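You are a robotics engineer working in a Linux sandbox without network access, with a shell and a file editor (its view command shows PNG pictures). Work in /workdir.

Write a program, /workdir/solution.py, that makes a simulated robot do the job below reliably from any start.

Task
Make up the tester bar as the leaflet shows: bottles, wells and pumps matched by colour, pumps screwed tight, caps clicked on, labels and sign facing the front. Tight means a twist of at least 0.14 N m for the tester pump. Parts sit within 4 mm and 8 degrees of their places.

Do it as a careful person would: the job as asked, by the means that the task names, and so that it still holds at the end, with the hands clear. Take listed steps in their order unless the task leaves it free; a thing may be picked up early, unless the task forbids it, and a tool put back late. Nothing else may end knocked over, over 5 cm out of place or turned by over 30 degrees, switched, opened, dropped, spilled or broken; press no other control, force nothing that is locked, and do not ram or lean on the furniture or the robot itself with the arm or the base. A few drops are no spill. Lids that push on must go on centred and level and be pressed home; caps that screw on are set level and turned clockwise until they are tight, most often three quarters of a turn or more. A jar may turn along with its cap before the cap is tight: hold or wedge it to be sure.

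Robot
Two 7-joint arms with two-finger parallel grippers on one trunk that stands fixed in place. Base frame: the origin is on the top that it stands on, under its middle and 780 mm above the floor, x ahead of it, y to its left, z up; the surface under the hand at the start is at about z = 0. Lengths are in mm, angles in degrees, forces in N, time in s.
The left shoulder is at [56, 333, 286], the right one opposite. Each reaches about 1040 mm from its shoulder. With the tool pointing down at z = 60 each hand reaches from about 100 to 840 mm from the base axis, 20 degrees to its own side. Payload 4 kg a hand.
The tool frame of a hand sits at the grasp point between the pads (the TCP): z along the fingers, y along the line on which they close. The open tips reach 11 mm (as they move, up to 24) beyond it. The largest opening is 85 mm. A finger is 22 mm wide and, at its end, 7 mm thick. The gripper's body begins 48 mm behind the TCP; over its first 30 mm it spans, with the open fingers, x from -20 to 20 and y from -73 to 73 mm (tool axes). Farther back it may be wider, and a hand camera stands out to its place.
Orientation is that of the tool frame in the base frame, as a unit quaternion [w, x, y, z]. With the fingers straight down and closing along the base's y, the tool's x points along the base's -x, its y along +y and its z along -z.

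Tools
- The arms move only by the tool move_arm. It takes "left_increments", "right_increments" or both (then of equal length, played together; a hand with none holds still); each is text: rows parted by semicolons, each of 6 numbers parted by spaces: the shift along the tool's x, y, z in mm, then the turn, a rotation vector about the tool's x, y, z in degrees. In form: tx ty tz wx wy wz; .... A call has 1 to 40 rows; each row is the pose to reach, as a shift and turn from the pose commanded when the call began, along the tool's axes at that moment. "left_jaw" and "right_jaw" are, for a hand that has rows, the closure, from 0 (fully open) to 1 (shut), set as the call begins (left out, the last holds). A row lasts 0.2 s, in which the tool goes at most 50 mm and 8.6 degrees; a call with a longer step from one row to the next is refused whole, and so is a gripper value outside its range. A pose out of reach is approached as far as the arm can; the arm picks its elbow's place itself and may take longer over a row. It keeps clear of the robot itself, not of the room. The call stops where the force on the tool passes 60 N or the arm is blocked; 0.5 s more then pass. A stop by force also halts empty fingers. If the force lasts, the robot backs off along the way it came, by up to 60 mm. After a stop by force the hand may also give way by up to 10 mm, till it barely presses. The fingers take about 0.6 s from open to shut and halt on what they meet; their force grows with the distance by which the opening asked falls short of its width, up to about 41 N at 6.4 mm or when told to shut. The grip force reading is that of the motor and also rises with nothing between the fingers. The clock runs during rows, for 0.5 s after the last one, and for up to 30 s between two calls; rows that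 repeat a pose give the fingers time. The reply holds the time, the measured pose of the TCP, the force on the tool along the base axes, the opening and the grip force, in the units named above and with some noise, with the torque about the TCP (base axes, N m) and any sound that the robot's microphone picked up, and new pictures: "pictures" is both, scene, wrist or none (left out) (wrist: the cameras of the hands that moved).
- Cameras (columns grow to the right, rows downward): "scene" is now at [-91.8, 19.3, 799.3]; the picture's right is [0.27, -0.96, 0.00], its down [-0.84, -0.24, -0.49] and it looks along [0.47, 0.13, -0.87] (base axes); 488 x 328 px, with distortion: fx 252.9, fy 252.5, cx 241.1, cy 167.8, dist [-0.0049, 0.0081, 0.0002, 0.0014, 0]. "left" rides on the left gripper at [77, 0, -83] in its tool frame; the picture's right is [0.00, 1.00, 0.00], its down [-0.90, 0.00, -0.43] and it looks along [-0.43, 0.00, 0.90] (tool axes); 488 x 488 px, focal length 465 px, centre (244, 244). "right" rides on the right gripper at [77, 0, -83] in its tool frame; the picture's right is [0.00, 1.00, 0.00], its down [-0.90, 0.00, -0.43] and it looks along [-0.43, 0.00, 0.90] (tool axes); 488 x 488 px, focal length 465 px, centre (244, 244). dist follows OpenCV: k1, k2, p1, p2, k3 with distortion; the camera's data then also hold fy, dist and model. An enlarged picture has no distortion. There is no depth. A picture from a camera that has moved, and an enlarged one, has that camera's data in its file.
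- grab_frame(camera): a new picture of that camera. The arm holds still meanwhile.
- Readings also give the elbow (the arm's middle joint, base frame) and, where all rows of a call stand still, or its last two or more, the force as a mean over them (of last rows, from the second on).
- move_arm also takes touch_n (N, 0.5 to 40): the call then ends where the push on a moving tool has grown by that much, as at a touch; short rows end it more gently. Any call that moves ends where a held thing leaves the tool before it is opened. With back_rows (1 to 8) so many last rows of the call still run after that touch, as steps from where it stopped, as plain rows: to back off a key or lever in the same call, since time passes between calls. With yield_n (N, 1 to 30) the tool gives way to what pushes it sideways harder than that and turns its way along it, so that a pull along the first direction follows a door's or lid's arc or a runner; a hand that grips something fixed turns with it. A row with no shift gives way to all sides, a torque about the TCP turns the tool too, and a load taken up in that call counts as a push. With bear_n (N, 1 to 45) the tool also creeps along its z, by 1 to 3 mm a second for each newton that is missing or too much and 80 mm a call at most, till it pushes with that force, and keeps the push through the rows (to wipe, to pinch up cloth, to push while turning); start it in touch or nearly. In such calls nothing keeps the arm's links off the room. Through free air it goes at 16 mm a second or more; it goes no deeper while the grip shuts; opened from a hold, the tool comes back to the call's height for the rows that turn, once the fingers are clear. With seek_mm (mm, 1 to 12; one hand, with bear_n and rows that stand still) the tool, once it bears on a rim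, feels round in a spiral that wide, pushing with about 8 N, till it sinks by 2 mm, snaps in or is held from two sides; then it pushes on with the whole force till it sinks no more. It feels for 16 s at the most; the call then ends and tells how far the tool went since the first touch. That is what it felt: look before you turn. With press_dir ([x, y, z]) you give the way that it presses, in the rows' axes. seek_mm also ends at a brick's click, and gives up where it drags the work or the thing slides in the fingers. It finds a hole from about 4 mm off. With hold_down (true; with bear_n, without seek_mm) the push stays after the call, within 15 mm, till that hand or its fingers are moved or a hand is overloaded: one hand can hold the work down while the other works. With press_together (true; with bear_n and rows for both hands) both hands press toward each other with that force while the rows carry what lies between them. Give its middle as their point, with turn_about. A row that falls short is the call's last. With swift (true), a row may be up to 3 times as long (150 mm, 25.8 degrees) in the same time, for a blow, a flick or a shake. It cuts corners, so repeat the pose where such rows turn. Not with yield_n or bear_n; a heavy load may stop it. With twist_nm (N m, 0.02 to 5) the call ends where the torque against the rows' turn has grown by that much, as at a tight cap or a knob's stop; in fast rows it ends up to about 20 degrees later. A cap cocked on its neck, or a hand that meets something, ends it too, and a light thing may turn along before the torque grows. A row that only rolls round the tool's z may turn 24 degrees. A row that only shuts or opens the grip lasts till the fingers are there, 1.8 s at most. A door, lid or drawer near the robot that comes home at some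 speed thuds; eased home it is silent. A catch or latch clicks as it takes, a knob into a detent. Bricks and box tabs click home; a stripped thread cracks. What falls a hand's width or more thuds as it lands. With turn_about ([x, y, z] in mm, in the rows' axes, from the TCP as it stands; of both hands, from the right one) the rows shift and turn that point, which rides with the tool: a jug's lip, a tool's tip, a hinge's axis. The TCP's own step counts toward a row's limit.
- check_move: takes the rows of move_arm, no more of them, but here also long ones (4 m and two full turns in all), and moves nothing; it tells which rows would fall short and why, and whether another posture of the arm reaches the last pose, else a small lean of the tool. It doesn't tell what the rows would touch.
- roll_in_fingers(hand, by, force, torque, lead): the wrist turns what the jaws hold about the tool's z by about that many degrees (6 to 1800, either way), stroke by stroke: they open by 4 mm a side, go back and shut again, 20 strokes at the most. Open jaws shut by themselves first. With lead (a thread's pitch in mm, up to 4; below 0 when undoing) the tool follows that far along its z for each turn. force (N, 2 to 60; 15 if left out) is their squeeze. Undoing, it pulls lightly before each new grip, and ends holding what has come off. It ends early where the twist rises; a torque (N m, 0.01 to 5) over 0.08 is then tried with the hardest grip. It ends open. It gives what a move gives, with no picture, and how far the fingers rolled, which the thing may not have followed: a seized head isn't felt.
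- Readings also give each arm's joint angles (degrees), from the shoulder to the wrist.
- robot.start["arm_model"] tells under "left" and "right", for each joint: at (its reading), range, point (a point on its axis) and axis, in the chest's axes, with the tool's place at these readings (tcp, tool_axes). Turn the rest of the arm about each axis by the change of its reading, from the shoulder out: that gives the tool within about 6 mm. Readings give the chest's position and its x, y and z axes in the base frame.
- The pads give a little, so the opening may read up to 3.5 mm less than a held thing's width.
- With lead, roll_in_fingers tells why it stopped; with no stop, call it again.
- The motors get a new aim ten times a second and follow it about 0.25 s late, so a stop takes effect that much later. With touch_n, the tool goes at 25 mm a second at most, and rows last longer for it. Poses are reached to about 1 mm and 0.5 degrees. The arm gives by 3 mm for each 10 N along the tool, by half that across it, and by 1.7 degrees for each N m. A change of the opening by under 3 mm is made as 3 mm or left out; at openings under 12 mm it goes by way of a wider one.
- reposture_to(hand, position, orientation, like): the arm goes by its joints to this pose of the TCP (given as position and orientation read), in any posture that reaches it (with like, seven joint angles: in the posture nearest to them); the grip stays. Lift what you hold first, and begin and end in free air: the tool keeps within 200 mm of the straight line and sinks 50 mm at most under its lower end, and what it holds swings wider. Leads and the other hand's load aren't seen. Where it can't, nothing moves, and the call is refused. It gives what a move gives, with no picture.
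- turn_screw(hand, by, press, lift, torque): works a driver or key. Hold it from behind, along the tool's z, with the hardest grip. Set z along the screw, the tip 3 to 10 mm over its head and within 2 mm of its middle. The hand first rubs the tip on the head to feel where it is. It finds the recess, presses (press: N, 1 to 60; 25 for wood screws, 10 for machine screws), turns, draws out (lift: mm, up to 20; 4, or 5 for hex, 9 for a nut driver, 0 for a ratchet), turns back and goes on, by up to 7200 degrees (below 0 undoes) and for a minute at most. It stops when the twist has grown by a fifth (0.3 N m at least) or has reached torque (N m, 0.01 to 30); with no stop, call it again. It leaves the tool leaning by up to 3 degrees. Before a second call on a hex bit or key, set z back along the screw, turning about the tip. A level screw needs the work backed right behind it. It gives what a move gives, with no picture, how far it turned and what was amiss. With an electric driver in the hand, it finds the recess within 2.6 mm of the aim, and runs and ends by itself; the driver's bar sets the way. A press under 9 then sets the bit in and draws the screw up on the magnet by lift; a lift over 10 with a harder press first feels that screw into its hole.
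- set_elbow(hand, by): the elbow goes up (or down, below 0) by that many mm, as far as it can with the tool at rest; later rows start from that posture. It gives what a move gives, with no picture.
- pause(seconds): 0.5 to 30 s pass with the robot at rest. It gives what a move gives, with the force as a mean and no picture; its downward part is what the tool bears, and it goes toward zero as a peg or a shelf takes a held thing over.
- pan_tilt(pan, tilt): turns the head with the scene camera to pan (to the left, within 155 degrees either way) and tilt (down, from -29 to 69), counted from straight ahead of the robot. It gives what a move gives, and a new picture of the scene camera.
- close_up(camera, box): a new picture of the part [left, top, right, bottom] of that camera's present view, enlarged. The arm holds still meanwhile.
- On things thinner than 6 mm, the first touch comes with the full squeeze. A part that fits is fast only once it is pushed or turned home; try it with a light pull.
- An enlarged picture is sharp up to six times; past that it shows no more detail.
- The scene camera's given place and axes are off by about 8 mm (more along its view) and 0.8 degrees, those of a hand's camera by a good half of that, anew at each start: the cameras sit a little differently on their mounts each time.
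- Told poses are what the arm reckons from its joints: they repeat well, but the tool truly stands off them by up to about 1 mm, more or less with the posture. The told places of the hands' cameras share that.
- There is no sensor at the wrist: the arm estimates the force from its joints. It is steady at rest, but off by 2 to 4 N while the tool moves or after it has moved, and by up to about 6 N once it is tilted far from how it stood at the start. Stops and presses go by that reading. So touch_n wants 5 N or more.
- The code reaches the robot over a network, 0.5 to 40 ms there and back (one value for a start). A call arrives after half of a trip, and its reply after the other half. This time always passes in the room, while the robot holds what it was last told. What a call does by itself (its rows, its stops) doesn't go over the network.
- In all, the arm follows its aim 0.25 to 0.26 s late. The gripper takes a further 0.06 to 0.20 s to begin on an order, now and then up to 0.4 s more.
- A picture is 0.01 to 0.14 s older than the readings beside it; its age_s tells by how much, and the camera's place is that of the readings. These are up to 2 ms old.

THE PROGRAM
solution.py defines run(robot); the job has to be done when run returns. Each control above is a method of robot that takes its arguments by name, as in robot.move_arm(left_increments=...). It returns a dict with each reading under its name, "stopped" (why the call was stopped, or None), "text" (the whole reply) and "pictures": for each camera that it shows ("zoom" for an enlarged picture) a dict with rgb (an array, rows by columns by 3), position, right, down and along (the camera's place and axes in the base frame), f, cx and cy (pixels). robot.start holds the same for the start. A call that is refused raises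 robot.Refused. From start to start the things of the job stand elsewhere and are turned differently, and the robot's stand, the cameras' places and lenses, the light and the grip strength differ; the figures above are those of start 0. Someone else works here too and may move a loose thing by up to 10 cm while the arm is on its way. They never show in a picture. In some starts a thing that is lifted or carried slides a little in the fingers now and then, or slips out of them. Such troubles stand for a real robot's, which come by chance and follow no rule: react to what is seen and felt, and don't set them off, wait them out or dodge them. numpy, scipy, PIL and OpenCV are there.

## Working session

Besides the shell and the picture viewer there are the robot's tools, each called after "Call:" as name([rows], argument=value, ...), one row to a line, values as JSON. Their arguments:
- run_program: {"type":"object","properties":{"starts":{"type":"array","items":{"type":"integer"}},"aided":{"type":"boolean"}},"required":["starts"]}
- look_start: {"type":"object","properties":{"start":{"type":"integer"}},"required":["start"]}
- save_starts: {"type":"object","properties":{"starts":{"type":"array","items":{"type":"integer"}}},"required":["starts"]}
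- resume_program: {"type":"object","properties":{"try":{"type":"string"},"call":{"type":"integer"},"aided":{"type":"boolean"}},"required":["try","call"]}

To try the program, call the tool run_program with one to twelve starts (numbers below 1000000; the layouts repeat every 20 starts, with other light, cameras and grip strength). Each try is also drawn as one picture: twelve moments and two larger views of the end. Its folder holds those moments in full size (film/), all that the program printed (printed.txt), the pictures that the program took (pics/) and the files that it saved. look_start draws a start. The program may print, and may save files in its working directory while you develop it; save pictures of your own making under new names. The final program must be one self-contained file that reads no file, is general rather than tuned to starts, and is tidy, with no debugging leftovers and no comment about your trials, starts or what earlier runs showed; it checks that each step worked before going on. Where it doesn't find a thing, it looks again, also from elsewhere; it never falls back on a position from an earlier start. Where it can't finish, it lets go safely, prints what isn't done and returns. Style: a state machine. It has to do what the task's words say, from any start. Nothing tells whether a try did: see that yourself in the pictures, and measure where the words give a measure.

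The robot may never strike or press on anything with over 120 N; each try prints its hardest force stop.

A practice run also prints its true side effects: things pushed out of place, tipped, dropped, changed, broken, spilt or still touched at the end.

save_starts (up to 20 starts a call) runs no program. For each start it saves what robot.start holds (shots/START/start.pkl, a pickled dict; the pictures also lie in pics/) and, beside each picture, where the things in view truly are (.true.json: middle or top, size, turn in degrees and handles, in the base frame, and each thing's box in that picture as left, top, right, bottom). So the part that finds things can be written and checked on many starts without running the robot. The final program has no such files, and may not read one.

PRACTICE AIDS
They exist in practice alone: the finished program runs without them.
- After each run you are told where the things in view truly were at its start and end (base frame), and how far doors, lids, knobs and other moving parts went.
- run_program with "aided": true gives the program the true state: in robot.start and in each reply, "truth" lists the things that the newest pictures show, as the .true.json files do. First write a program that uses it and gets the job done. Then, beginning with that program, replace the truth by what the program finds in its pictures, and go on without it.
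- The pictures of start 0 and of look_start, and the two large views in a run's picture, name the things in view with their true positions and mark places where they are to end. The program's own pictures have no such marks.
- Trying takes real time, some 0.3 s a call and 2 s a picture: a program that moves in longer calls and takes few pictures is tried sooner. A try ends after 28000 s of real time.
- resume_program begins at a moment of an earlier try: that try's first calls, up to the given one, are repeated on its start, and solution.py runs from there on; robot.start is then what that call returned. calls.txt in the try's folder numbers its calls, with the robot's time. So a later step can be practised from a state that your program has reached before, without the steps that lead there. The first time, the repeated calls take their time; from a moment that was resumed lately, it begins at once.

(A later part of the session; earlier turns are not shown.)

View /tmp/ends.png

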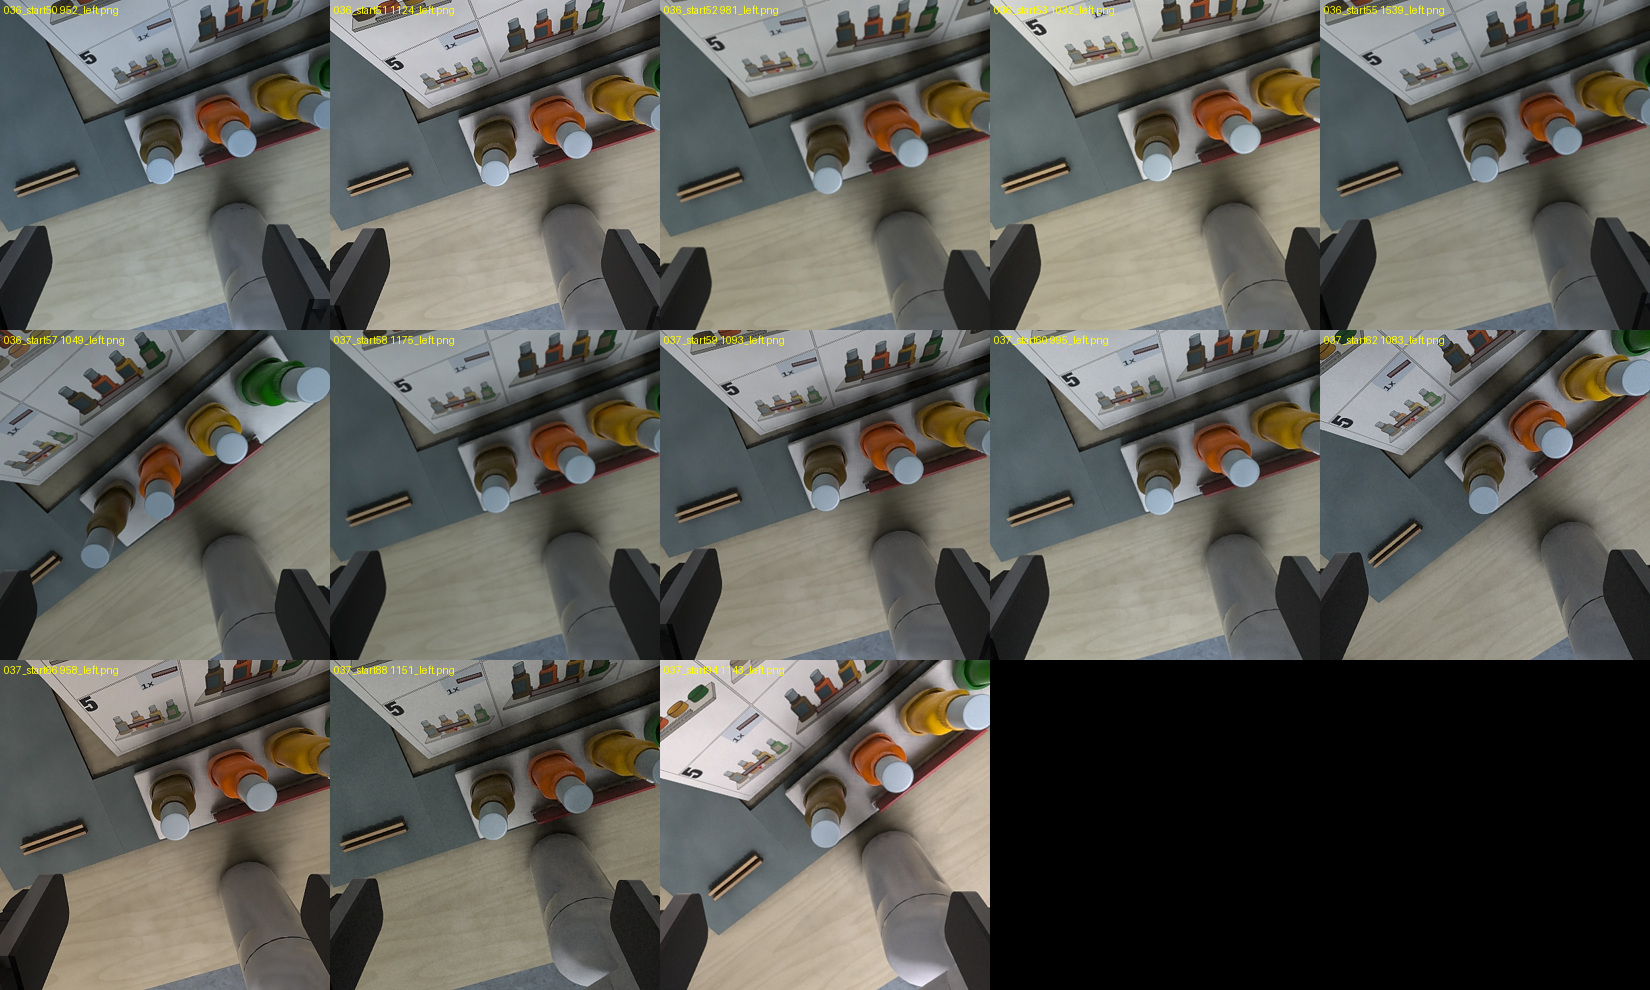

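```bash
cd /workdir && grep -n "^class \|^def \|^# ---" solution.py | sed -n 20,200p | awk -F: '{printf "%s:%s  ", $1, $2} END {print ""}' | cut -c1-3000; sed -n '/^class Step\|^class State/,$p' solution.py | wc -l; for s in 55 57; do ls runs/036_start$s/pics/*.png | sed 's/.*\///' | sort -n | tail -32 | tr '\n' ' '; echo; done
```

```text
126:def rows_between(start, goal, pace)  132:def berths(count, gaps)  139:def finger_reach(opening)  144:def hand_balls(opening)  161:def hand_blocks(pose)  166:class Arm  356:# ---------------------------------------------------------------- the things  359:class Shape  390:def stack(*rings)  394:def lying(middle, height)  447:class Grip  459:class Kind  509:class Part  543:# ---------------------------------------------------------------- seeing  560:def sample(image, pixels)  567:def convex_outline(pixels)  571:def inside(polygon, pixels, margin)  578:class View  670:class Outline  750:def offset_grid(span, count)  755:def sightings(pieces, pose, views, reach, search)  772:def fit(pieces, pose, slack, views, reach=2.5, search=0.0, calibrate=False)  815:def resting_slack(shape, pose, across, height)  821:def merit(view, shape, colour, pose)  832:def far_merit(view, shape, colour, pose)  840:def seeds(view, paint, level, areas)  853:def matches(view, shape, colour, pixel, rests)  878:# ---------------------------------------------------------------- what is where  891:def well_place(index)  899:def balance_white(view)  907:def find_bar(view)  920:def fit_mount(rough, views)  934:def well_colours(view, bar)  942:def collar_colour(views, pose)  949:def label_evidence(view, pose)  959:def print_evidence(view, pose)  968:def reads_upright(view, pose)  974:def hollow_evidence(view, pose)  982:def on_mat(view, shape, pose)  992:def support(part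, pose)  997:def lowest(shape, pose)  1001:class World  1217:# ---------------------------------------------------------------- choosing grips  1229:class Plan  1246:def hold_on(shape, grip, lean)  1255:class Planner  1445:# ---------------------------------------------------------------- the job  1447:class State(enum.Enum)  1466:class Task  1488:class Job  2183:def run(robot)  
738
1311_left.png 1312_zoom.png 1319_left.png 1331_left.png 1340_left.png 1347_left.png 1353_left.png 1366_left.png 1375_left.png 1389_left.png 1393_left.png 1398_left.png 1413_left.png 1429_left.png 1441_right.png 1460_right.png 1465_right.png 1469_right.png 1475_right.png 1479_right.png 1484_right.png 1489_right.png 1494_right.png 1507_right.png 1513_right.png 1515_right.png 1517_right.png 1523_right.png 1525_right.png 1527_right.png 1529_right.png 1539_left.png 
806_left.png 814_left.png 820_left.png 826_left.png 839_left.png 855_left.png 860_left.png 874_left.png 887_left.png 895_left.png 899_left.png 904_left.png 925_left.png 931_left.png 935_left.png 940_left.png 944_left.png 949_left.png 954_left.png 960_left.png 971_left.png 985_left.png 997_right.png 1011_right.png 1023_right.png 1025_right.png 1027_right.png 1033_right.png 1035_right.png 1037_right.png 1047_left.png 1049_left.png 
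```

```bash
cd /workdir && cat dev/sheet.py; sed -n '1640,1930p' solution.py
```

```text
import sys, glob, re
from PIL import Image, ImageDraw
# sheet.py RUN from to [cols] : pictures by their order in pics/
run, a, b = sys.argv[1], int(sys.argv[2]), int(sys.argv[3]); cols = int(sys.argv[4]) if len(sys.argv) > 4 else 3
fs = sorted((int(f.split('/')[-1].split('_')[0]), f) for f in glob.glob('/workdir/runs/%s/pics/*.png' % run))
fs = [(n, f) for n, f in fs if a <= n <= b]
S = 488 if cols <= 3 else 360
im = Image.new('RGB', (cols * S, ((len(fs) + cols - 1) // cols) * S))
for i, (n, f) in enumerate(fs):
    p = Image.open(f).convert('RGB').resize((S, S)); ImageDraw.Draw(p).text((4, 4), f.split('/')[-1], fill=(255, 0, 255)); im.paste(p, (i % cols * S, i // cols * S))
im.save('/tmp/sheet.png'); print([n for n, f in fs])

    def search(self, parts):
        """Looks for parts where they were last seen, under the rack, and then all over the counter, until they are found."""
        near = [part.middle[:2] for part in parts if part.pose is None and part.former is not None]
        spots = sorted(PART_SPOTS, key=lambda spot: np.linalg.norm(spot - near[0])) if near else PART_SPOTS
        looks = [(self.look_twice, (*spot, 20)) for spot in near + list(spots)]
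        if self.world.rack is not None:
            close = any(self.world.by_rack((*spot, 20), 160) for spot in near)
            looks.insert(len(near) if close else len(looks), (self.look_under_rack, apply(self.world.rack, [40, 0, 20 - RACK])))
        for look, point in looks:
            if all(part.pose is not None for part in parts):
                return
            try:
                views = look(point)
            except Trouble:
                continue
            self.recheck(views[0])
            missing = [part for part in self.world.parts if part.pose is None]
            self.world.identify([views])
            for part in missing:
                if part.pose is not None:
                    self.examine(part)
        for part in parts:
            part.searches += part.pose is None

    def examine(self, part):
        """Looks closely from two more sides at a part that has turned up, for it may lean on something."""
        with contextlib.suppress(Trouble):
            if self.world.by_rack(part.middle, 20):
                part.views += self.look_under_rack(part.middle)
            while len(part.views) < 4:
                taken = [heading(view.camera[:3, 3] - part.middle) for view in part.views[1:]]
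                sides = {side: 20 - min(abs(wrap(side - other)) for other in taken) / 6 for side in ALL_ROUND}
                part.views.append(self.look_at(part.middle, 290, 26, sides))
        for view in part.views:
            self.world.hide_nearer(view, part.middle, [part])
        self.world.refine(part, 5)
        self.world.allow_lean(part, NUDGES[:5] if part.shape.round else NUDGES)
        if support(part, part.pose) < (SURE + PLAUSIBLE) / 2:
            part.pose, part.views = None, []

    def relocate_bar(self):
        """The bar stands loose: after a trouble, it may have been shifted with all that is on it."""
        world, bar = self.world, self.world.bar
        views = [self.look_at(bar[:3, 3], 450)]
        world.hide_known(views[0])
        for search in (14, 3):
            bar = fit(BAR_PIECES, bar, (bar, (8, 8, 0, 0, 0, 2)), views, 2.0, search)
        before, after = (np.mean([merit(views[0], shape, paint, pose @ place) for shape, paint, place in BAR_PIECES[:2]])
                         for pose in (self.bars[self.arm], bar))
        distance, angle = difference(self.bars[self.arm], bar)
        if distance + 2 * angle > 4 and after > max(before + 0.1, PLAUSIBLE):
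            moved = bar @ inverse(self.bars[self.arm])
            world.bar, self.bars = moved @ world.bar, {arm: moved @ pose for arm, pose in self.bars.items()}
            for part in world.known():
                part.pose = part.pose if part.loose else moved @ part.pose

    def recheck(self, view):
        """Brings the loose parts in a view up to date; tells which of them it has judged."""
        judged = [part for part in self.world.known() if part.loose and self.world.in_sight(part, view)]
        for part in judged:
            if not self.world.confirm(part, view):
                part.lose()
        return judged

    def look_over(self, parts):
        """Looks afresh at the loose parts of a step, seeks those that have gone, and makes out how each is turned."""
        unseen = [part for part in parts if part.pose is not None]
        while unseen:
            group = [part.middle for part in unseen if np.linalg.norm(part.middle - unseen[0].middle) < 160]
            judged = self.recheck(self.look_at(np.mean(group, 0), 380))
            unseen = [part for part in unseen[1:] if part not in judged]
        at_hand = any(part.pose is not None for part in parts)
        self.search([part for part in parts if not (part.searches and at_hand)])
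        for part in parts:
            if part.pose is not None and not part.oriented and not self.world.by_rack(part.middle):
                self.orient(part)

    def easiest(self, pairs):
        """Of some (task, part), the one with the best plan: (plan, task, part), or None."""
        options = []
        for stops in range(3):
            plans = [(self.planner(part).route(self.goal(task), stops), task, part) for task, part in pairs]
            options += [option for option in plans if option[0]]
            if any(plan.cost < 50 * (stops + 1) for plan, _, _ in options):
                break
        for task, part in [] if options else pairs:
            planner = self.planner(part)
            plan = (part.kind is SIGNS and planner.handing_over() or planner.freeing()
                    or self.world.by_rack(part.middle, 40) and self.planner(part, hollow=True).reaching_in())
            options += [(plan, task, part)] if plan else []
        return min(options, key=lambda option: option[0].cost + 10 * self.wells_beyond(*option[1:]), default=None)

    def wells_beyond(self, task, part):
        """How many empty wells a bottle would shut off, so that others have to be carried over it."""
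        side = np.sign(apply(inverse(self.world.bar), part.middle)[1])
        return sum(other.kind is task.kind is BOTTLES and not other.done and (other.well - task.well) * side < 0
                   for other in self.tasks)

    def orient(self, part):
        """Makes out a part's printed face or a cap's open end, looking at one side and, in doubt, at the other."""
        kind, evidence = part.kind, 0.0
        sides = [part.pose, part.pose @ kind.flips[0]] if kind.flips else []
        while sides and (abs(evidence) < 0.75 or kind is SIGNS):
            view = self.look_at_front(part, sides)
            if view is None:
                break
            self.world.confirm(part, view)
            eye = apply(inverse(part.pose), view.camera[:3, 3]) - part.shape.middle
            facing = (-eye[2] if kind is CAPS else eye[0]) > 0
            pose = part.pose if facing else part.pose @ kind.flips[0]
            if kind is CAPS:
                near = self.enlarged(view, pose[:3, 3], 30)
                found = hollow_evidence(near, fit(part.pieces, pose, resting_slack(CAP, pose, 1, 0), [near], 1.0))
            else:
                found = label_evidence(view, pose) if kind is BOTTLES else print_evidence(view, pose)
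            evidence += found if facing else -found
            sides = [side for side in sides if difference(side, pose)[1] > 90]
            if kind is SIGNS and found > 0:
                part.pose, evidence = pose if reads_upright(view, pose) else pose @ kind.flips[1], 1.0
                break
        if evidence < 0:
            part.pose = part.pose @ kind.flips[0]
        part.oriented = True

    def look_at_front(self, part, poses):
        """A view of the front that a part has in one of some poses, or None if no camera gets there."""
        fronts = [-pose[:3, 2] if part.kind is CAPS else pose[:3, 0] for pose in poses]
        fronts = [front for front in fronts if front[2] > -0.5]
        around = {heading(front) + extra: abs(extra) / 4 for front in fronts for extra in range(-60, 61, 15)}
        distance, slope = (240, 36) if part.kind is CAPS else (330, 30)
        for share in (1.0, 0.6) if fronts else ():
            try:
                if fronts[0][2] > 0.5:
                    return self.look_at(part.middle, distance / share)
                return self.look_at(part.middle, distance, slope * share, around)
            except Trouble:
                continue
        return None

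    def enlarged(self, view, point, half_width):
        pixel, half = view.project(point), half_width * view.scale(point)
        box = np.clip(np.r_[pixel - half, pixel + half], 0, view.rgb.shape[0]).astype(int).tolist()
        return View(self.arm, self.robot.close_up(camera=self.arm.side, box=box)['pictures']['zoom'])

    def in_fingers(self):
        return self.arm.opening > self.part.kind.shut_to + 2

    def must_hold(self):
        if not self.in_fingers():
            raise Trouble('the %s is not in the fingers' % self.part)

    def grip_in(self, view):
        """Corrects the hold by what a view shows of the part in the fingers. Tells whether it had slid."""
        part, pads = self.part, view.tool @ shift(z=14)
        part.pose = expected = view.tool @ inverse(self.plan.hold)
        if part.kind is SIGNS:  # the camera sees only its edge; how low it hangs is felt when it is put in
            return False
        view.cover([])

        def judged(slide, slack, reach):
            pose = fit(part.pieces, raised(expected, -slide), slack, [view], reach)
            return merit(view, part.shape, part.paint, pose), pose

        firm, near = judged(0, (pads, (0.5, 0.2, 0.4, 0.1, 0.3, 0.5)), 1.5)
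        slack = (pads, (2, 0.2, 2, 0.1, 3 * (part.kind is PUMPS), 0)) if part.shape.round else (np.eye(4), (0, 0, 2, 0, 0, 0))
        loose, far = max((judged(slide, slack, 2.5) for slide in np.arange(0, part.kind.slide + 1, 4)), key=lambda entry: entry[0])
        slid = loose > firm + (0.05 if self.seatings else 0.1)
        part.pose = far if slid else near if part.shape.round else expected
        self.plan.hold = inverse(part.pose) @ view.tool
        return slid

    def target_in(self, view):
        """Corrects the target by what a view shows of the place, beside the part in the fingers."""
        task, goal = self.task, self.goal(self.task)
        under = [other.part for other in self.below(task)]
        self.world.hide_nearer(view, goal[:3, 3], under)
        if under:
            pieces = [(part.shape, part.paint, inverse(goal) @ part.pose) for part in under[-1:]]
        else:
            pieces = [(shape, paint, inverse(goal) @ self.bars[self.arm] @ place) for shape, paint, place in WELL_PIECES]
            pieces = pieces if task.kind is BOTTLES else [(SLOT, 'white', np.eye(4))]
        slack = (1.5, 1.5, 0, 0, 0, 0) if task.kind is not SIGNS else (0.5, 0.5, 0, 0, 0, 0)
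        seen = fit(pieces, goal, (goal, slack), [view], 1.5, 0 if task.kind is SIGNS else 3)
        if max(merit(view, shape, paint, seen @ place) for shape, paint, place in pieces) > PLAUSIBLE:
            self.plan.target[:3, 3] = seen[:3, 3]

    def let_go(self):
        arm = self.arm
        arm.set_opening(self.plan.grip.width + RELEASE_GAP)
        self.holding = False
        arm.move(raised(arm.pose, 15), pace=8)
        arm.move(arm.lifted_to(arm.pose, arm.pose[2, 3] + HOVER - 15), rest=1)

    def push(self, forces):
        """Presses down on a cap, each time harder, until it is heard to click."""
        for force in forces:
            if not self.arm.snapped:
                self.arm.move(raised(self.arm.pose, -5 - 0.35 * force), pace=2, touch_n=force)
        self.task.clicked = self.arm.snapped

    def in_place(self, task, pose):
        distance, angle = difference(self.goal(task), pose)
        return distance < 5.5 and (slant(pose) if task.kind.shape.round else angle) < 6

    def verify(self, task, part, slopes):
        """Makes sure that a part is in its place, with one view after another; the slope None is the present view."""
        tips, rocking = ((0, 16, -16), 2) if part.kind is SIGNS else ((0,), 0)
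        frame, spreads = resting_slack(part.shape, part.pose, 2, 0)
        slack = frame, np.add(spreads, [0, 0, 0, 0, rocking, 0])
        for slope in slopes:
            view = self.picture() if slope is None else self.look_at(part.middle, 300, slope)
            self.world.hide_nearer(view, part.middle, [part] + [other.part for other in self.below(task)])
            guesses = [fit(part.pieces, part.pose @ turn(y=tip), slack, [view], 2.0, 4.0) for tip in tips]
            seen = max(guesses, key=lambda guess: merit(view, part.shape, part.paint, guess))
            plausible = merit(view, part.shape, part.paint, seen) > PLAUSIBLE
            if plausible and self.in_place(task, seen):
                part.pose = seen
                return
        if plausible:
            part.pose, part.loose = seen, True
        else:
            part.lose()
        raise Trouble('the %s is not in its place' % part)

    def adopt(self):
        """Counts the part as being in its place, and tells what is left to do with it."""
        self.task.part, self.part.loose = self.part, False
        if self.part.kind is PUMPS:
            return State.SCREW
        return State.PRESS if self.part.kind is CAPS and not self.task.clicked else self.complete()

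    def complete(self):
        self.task.done = True
        print('%s: done' % self.name(self.task))
        return State.CHOOSE

    # ---- states

    def start(self):
        for arm in self.arms:
            arm.move(raised(arm.pose, max(380 - arm.pose[2, 3], 0)), opening=FULL_OPENING)
            angles = arm.angles_for(arm.pose)
            angles[6] = np.clip(angles[6], -150, 150)
            arm.swing_to(arm.pose_at(angles))
        return State.SURVEY

    def survey(self):
        world, overviews, pairs = self.world, [], []
        for arm, spot in zip(self.arms, PART_SPOTS):
            self.use(arm)
            overviews.append(self.calibrate())
            pairs.append(self.look_twice((*spot, 20), [arm]))
        world.locate_leaflet(overviews + [view for pair in pairs for view in pair])
        world.identify(pairs)
        for view, _ in pairs:
            world.note_clutter(view)
        return State.CHOOSE

    def choose(self):
        """Takes up the leaflet's next step and picks a part for it: one that has strayed, or the easiest to get."""
        self.task = None
        if self.shaken:
            self.shaken = False
            self.relocate_bar()
        ready = [task for task in self.tasks if not task.done and task.setbacks < MOST_SETBACKS
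                 and all(other.done for other in self.below(task))]
        if not ready:
            return State.REVIEW
        tasks = [task for task in ready if task.kind is ready[0].kind]
        self.task = tasks[0]
        for task in tasks:
            if task.part:
                self.task, self.part = task, task.part
                return State.SCREW if task.kind is PUMPS else State.PRESS
        pairs = [(task, part) for task in tasks for part in self.world.parts if part.kind is task.kind and part.loose
                 and (part.kind in (CAPS, SIGNS) or part.colour == self.world.colours[task.well])]
        parts = list(dict.fromkeys(part for _, part in pairs))
        self.look_over(parts)
        pairs = [(task, part) for task, part in pairs if part.pose is not None]
        for task, part in pairs:
            if self.in_place(task, part.pose):
                self.task, self.part = task, part
                return self.adopt()
        pairs = [(task, part) for task, part in pairs if part.kind is not CAPS or task is tasks[0]]
        best = self.easiest([(task, part) for task, part in pairs if part.former is not None]) or self.easiest(pairs)
        if best is None:
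            for task in tasks:
                task.setbacks += 3
            raise Trouble('no %s can be got for its place' % self.task.kind.name)
        self.plan, self.task, self.part = best
```

```bash
cd /workdir && python dev/sheet.py 036_start55 1413 1515 4 && cp /tmp/sheet.png /tmp/sheet55.png && python dev/sheet.py 036_start57 949 1023 4 && cp /tmp/sheet.png /tmp/sheet57.png; sed -n '1930,2184p' solution.py
```

```text
[1413, 1429, 1441, 1460, 1465, 1469, 1475, 1479, 1484, 1489, 1494, 1507, 1513, 1515]
[949, 954, 960, 971, 985, 997, 1011, 1023]
        self.plan, self.task, self.part = best
        return State.PICK

    def pick(self):
        part, plan = self.part, self.plan
        self.use(plan.arm)
        arm = self.arm
        self.failures.append((arm, part.pose @ plan.hold))
        self.travel(plan.short_of(part.pose @ plan.hold, HOVER))
        arm.set_opening(plan.grip.width + plan.gap)
        before = part.pose
        if not plan.sidelong and (not self.world.confirm(part, self.picture()) or difference(before, part.pose)[1] > 15):
            self.failures.pop()
            part.lose()
            raise Trouble('the %s is no longer where it was' % part)
        tool = part.pose @ plan.hold
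        arm.move(plan.short_of(tool, HOVER - 10))
        arm.move(plan.short_of(tool, 6), pace=5, touch_n=TOUCH)
        if difference(arm.pose, tool)[0] > 9.5:
            raise Trouble('the hand met something on its way to the %s' % part)
        if plan.grip.endwise and part.kind is SIGNS:  # the tips feel for the surface, and skim it as they close
            arm.move(tool @ shift(z=6), pace=2, touch_n=TOUCH)
            arm.move(arm.pose @ shift(z=finger_reach(arm.opening) - finger_reach(plan.grip.width)), rest=1)
        else:
            arm.move(tool, pace=3, rest=1)
            arm.settle(tool)
        held = inverse(arm.pose) @ part.pose
        arm.set_opening(part.kind.shut_to, yield_n=12)
        if not self.in_fingers() or not (plan.sidelong or -2.5 < plan.grip.width - arm.opening < (3.8 if plan.final else 6.5)):
            raise Trouble('the fingers did not close well on the %s' % part)
        plan.hold = inverse(shift(y=-apply(held, [0, plan.grip.along, plan.grip.height])[1]) @ held)
        self.holding, self.seatings, arm.snapped = True, 0, False
        arm.move(plan.short_of(arm.pose, HOVER if plan.sidelong else 20), pace=5)
        self.must_hold()
        return State.CARRY

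    def carry(self):
        """Brings the part over its target and looks at both, the pump a second time from closer."""
        arm, plan, kind = self.arm, self.plan, self.part.kind
        if plan.taker:
            self.travel(plan.target @ plan.hold)
            self.must_hold()
            return State.HAND_OVER
        heights = [kind.entry * plan.final + 28] + [34.0] * (kind is PUMPS and plan.final)
        for height in heights:
            for _ in range(3):
                over = raised(plan.target @ plan.hold, height)
                if arm.leeway(over) < -2:
                    raise Trouble('the target is out of reach with this hold')
                if np.linalg.norm((arm.pose - over)[:2, 3]) > 20 or difference(arm.pose, over)[1] > 12:
                    self.travel(over)
                else:
                    arm.move(over, pace=6, rest=1, touch_n=TOUCH)
                self.must_hold()
                view = self.picture()
                slid = self.grip_in(view)
                if plan.final:
                    self.target_in(view)
                if not slid:
                    break
            aim = plan.target @ plan.hold
            arm.settle(raised(aim, arm.pose[2, 3] - aim[2, 3]))
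        return State.SEAT

    def hand_over(self):
        """The other hand comes in along its fingers and takes the part; the first lets go and draws back."""
        giver, taker, part = self.arm, self.plan.taker.arm, self.part
        part.pose = giver.pose @ inverse(self.plan.hold)
        tool = part.pose @ self.plan.taker.hold
        self.travel(tool @ shift(z=-HOVER - 15), taker)
        taker.set_opening(30)
        taker.move(tool, pace=5, touch_n=TOUCH)
        taken = difference(taker.pose, tool)[0] < 6 and taker.set_opening(0) and 2 < taker.opening < 7
        leaving = giver if taken else taker
        leaving.set_opening(leaving.opening + PICK_GAP)
        leaving.move(leaving.pose @ shift(z=-HOVER - 15), pace=10)
        if taken:
            self.arm, self.plan, part.oriented = taker, self.plan.taker, False
        self.park(leaving)
        if not taken:
            raise Trouble('the %s hand did not get hold of the %s' % (taker.side, part))
        return State.CARRY

    def seat(self):
        """Lowers the part until it touches; where it catches on a rim, tries again a little to the side.

        It is in once it is near its seat, or well below a rim that it has been felt to stand on. A pump that
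        has stopped just as high all around its neck hangs lower in the fingers than is known.
        """
        arm, plan, kind = self.arm, self.plan, self.part.kind
        aim = plan.target @ plan.hold
        sideways = turn(z=heading(aim[:2, 1]) + 90)
        height, highest = arm.pose[2, 3] - aim[2, 3], 0.0
        pokes = [np.array(poke) * kind.play for poke in POKES + WIDE_POKES * bool(self.seatings)]
        pokes.sort(key=lambda poke: np.linalg.norm(poke - 0.7 * plan.final * self.offsets.get((arm, kind), 0)))
        self.seatings += 1
        for poke in np.array(SLOT_POKES) if kind is SIGNS else pokes:
            goal = shift(*apply(sideways, [*poke, 0])) @ aim
            arm.settle(raised(goal, height))
            arm.move(raised(goal, -25), pace=3, touch_n=TOUCH)
            self.must_hold()
            gap = arm.pose[2, 3] - aim[2, 3]
            if not plan.final:
                return State.RELEASE
            if gap < kind.leftover + 7 * (self.seatings > 2) or kind in (BOTTLES, SIGNS) and gap < highest - 0.7 * kind.entry:
                self.offsets[arm, kind] = poke
                return State.RELEASE
            highest = max(highest, gap)
            height = gap + 4 + kind.entry * (kind in (BOTTLES, SIGNS))
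            arm.move(raised(goal, height), pace=8)
        if self.seatings >= (3 if kind is PUMPS else 2):
            raise Trouble('the %s does not go into its place' % self.part)
        arm.move(raised(arm.pose, 15), pace=8)
        return State.CARRY

    def release(self):
        arm, part, plan = self.arm, self.part, self.plan
        part.pose, part.views = shift(*(arm.pose @ inverse(plan.hold))[:2, 3] - plan.target[:2, 3]) @ plan.target, []
        self.failures.pop()
        if plan.final and part.kind is CAPS:
            self.push((20, 28))
        self.let_go()
        if plan.askew:
            part.lose()
        self.task.setbacks += not plan.final
        return State.CHECK if plan.final else State.CHOOSE

    def check(self):
        """Looks whether the part stands in its place, once the fingers are off it."""
        self.verify(self.task, self.part, (None, 0, 25))
        return self.adopt()

    def screw(self):
        """Turns the pump clockwise, stroke by stroke, until the twist that it holds is well over the one asked for.

        The torque reading shifts with every move, so the twist is taken as its drop when the fingers open.
        """
        task, part = self.task, self.part
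        seated = shift(*part.pose[:2, 3], self.goal(task)[2, 3])
        self.plan, stroke = self.planner(part).screwing(seated)
        arm, hold, width = self.plan.arm, self.plan.hold, self.plan.grip.width
        self.use(arm)
        self.failures.append((arm, seated @ hold))
        self.travel(raised(seated @ hold, HOVER))
        arm.set_opening(width + PICK_GAP)
        view = self.picture()
        view.cover([])
        part.pose = fit(part.pieces, part.pose, resting_slack(PUMP, part.pose, 2, 0), [view], 2.0, 4.0)
        seated[:2, 3] = part.pose[:2, 3]

        def tool_at(angle, turned):
            return raised(seated @ turn(z=-angle) @ hold, -min(THREAD_PITCH * turned / 360, THREAD_TRAVEL))

        turned, twist = 360 * (seated[2, 3] - part.pose[2, 3]) / THREAD_PITCH, 0.0
        arm.move(raised(tool_at(0, turned), 6), pace=5, touch_n=TOUCH)
        if arm.pose[2, 3] > tool_at(0, turned)[2, 3] + 9:
            raise Trouble('the hand met something on its way to the %s' % part)
        for _ in range(4 + int(1200 / stroke)):
            arm.move(tool_at(0, turned), rest=1)
            arm.settle(tool_at(0, turned))
            arm.set_opening(0)
            self.must_hold()
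            start, axis = arm.pose, shift(*seated[:3, 3])
            if arm.play([tool_at(angle, turned + angle) for angle in np.arange(6, stroke + 1, 6)], twist_nm=STOP_TWIST)['stopped']:
                arm.play([axis @ turn(z=-angle) @ inverse(axis) @ arm.pose for angle in (1, 2, 3, 4, 5, 5)])
            angle, held = difference(start, arm.pose)[1], arm.torque[2]
            turned += angle
            part.pose = raised(seated, -min(THREAD_PITCH * turned / 360, THREAD_TRAVEL))
            arm.set_opening(width + RELEASE_GAP)
            before, twist = twist, held - arm.torque[2]
            if turned > 360 and (twist > AMPLE_TWIST or min(before, twist) > GOOD_TWIST):
                self.let_go()
                self.failures.pop()
                part.pose = raised(seated, -THREAD_TRAVEL)
                return self.complete()
            arm.play([tool_at(back, turned) for back in np.linspace(angle, 0, 2 + int(angle / 8))[1:]])
        raise Trouble('the %s does not get tight' % part)

    def press(self):
        """Presses a cap home with the shut fingertips."""
        task, part = self.task, self.part
        top = shift(*part.pose[:2, 3], self.goal(task)[2, 3] + 34)
        options = [(0.4 * abs(lean), arm, top @ downward(side, lean) @ shift(-9 * np.sign(lean), 0, -finger_reach(0)))
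                   for arm in self.arms for side in ALL_ROUND for lean in (0, 10, -10, 20, -20)]
        arm, tool = self.planner(part).best_pose(options, 0.0)
        self.use(arm)
        self.travel(raised(tool, 25))
        arm.set_opening(0)
        arm.snapped = False
        arm.move(raised(tool, -4), pace=3, touch_n=TOUCH)
        self.push((30, 40))
        arm.move(raised(tool, 40), pace=10)
        if not task.clicked:
            raise Trouble('the cap does not click on')
        return self.complete()

    def recover(self):
        """Frees the hand after a trouble: a part still in it is set down, one that has gone is sought again."""
        arm, part = self.arm, self.part
        if self.task:
            self.task.setbacks += 1
            self.shaken = True
        if self.holding:
            arm.set_opening(part.kind.shut_to)
            self.holding = self.in_fingers()
            part.pose = arm.pose @ inverse(self.plan.hold)
            if self.holding:
                self.put_down()
            else:
                part.lose()
        if arm.opening < 60:
            arm.set_opening(arm.opening + 12)
        if self.world.by_rack(arm.pose[:3, 3], 15):
            arm.move(arm.pose @ shift(z=-HOVER), pace=8)
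        arm.move(arm.lifted_to(arm.pose, arm.pose[2, 3] + HOVER), pace=12)
        return State.CHOOSE if len(self.bars) == 2 else State.SURVEY if self.troubles < 3 else State.FINISH

    def put_down(self):
        """Sets the part in the fingers down on the free mat, as it hangs."""
        arm, part, plan = self.arm, self.part, self.plan
        part.pose = arm.pose @ inverse(plan.hold)
        planner = self.planner(part)
        places = [(difference(pose, part.pose)[1] / 10, pose) for place in planner.resting_places() for pose in planner.spun(place)]
        places += [(30.0, place) for place in planner.places_like(part.pose)]
        _, place = planner.placing(plan, places, HOVER)
        if place is not None:
            self.travel(raised(place @ plan.hold, 35))
            arm.move(raised(place @ plan.hold, -10), pace=4, touch_n=TOUCH)
        part.pose = arm.pose @ inverse(plan.hold)
        self.let_go()
        part.lose()

    def review(self):
        """Looks once more at the caps, which stand on all the rest, and at the sign; what has gone is put back."""
        while self.unreviewed:
            task = self.unreviewed.pop()
            if task.done:
                try:
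                    self.verify(task, task.part, (None, 20, 0))
                except Trouble:
                    if task.part.loose:
                        task.part, task.done = None, False
                    raise
        return State.FINISH

    def finish(self):
        if self.holding:
            self.put_down()
        for arm in (self.arm, self.idle(self.arm)):
            self.park(arm)
        return State.END


def run(robot):
    Job(robot).run()
```

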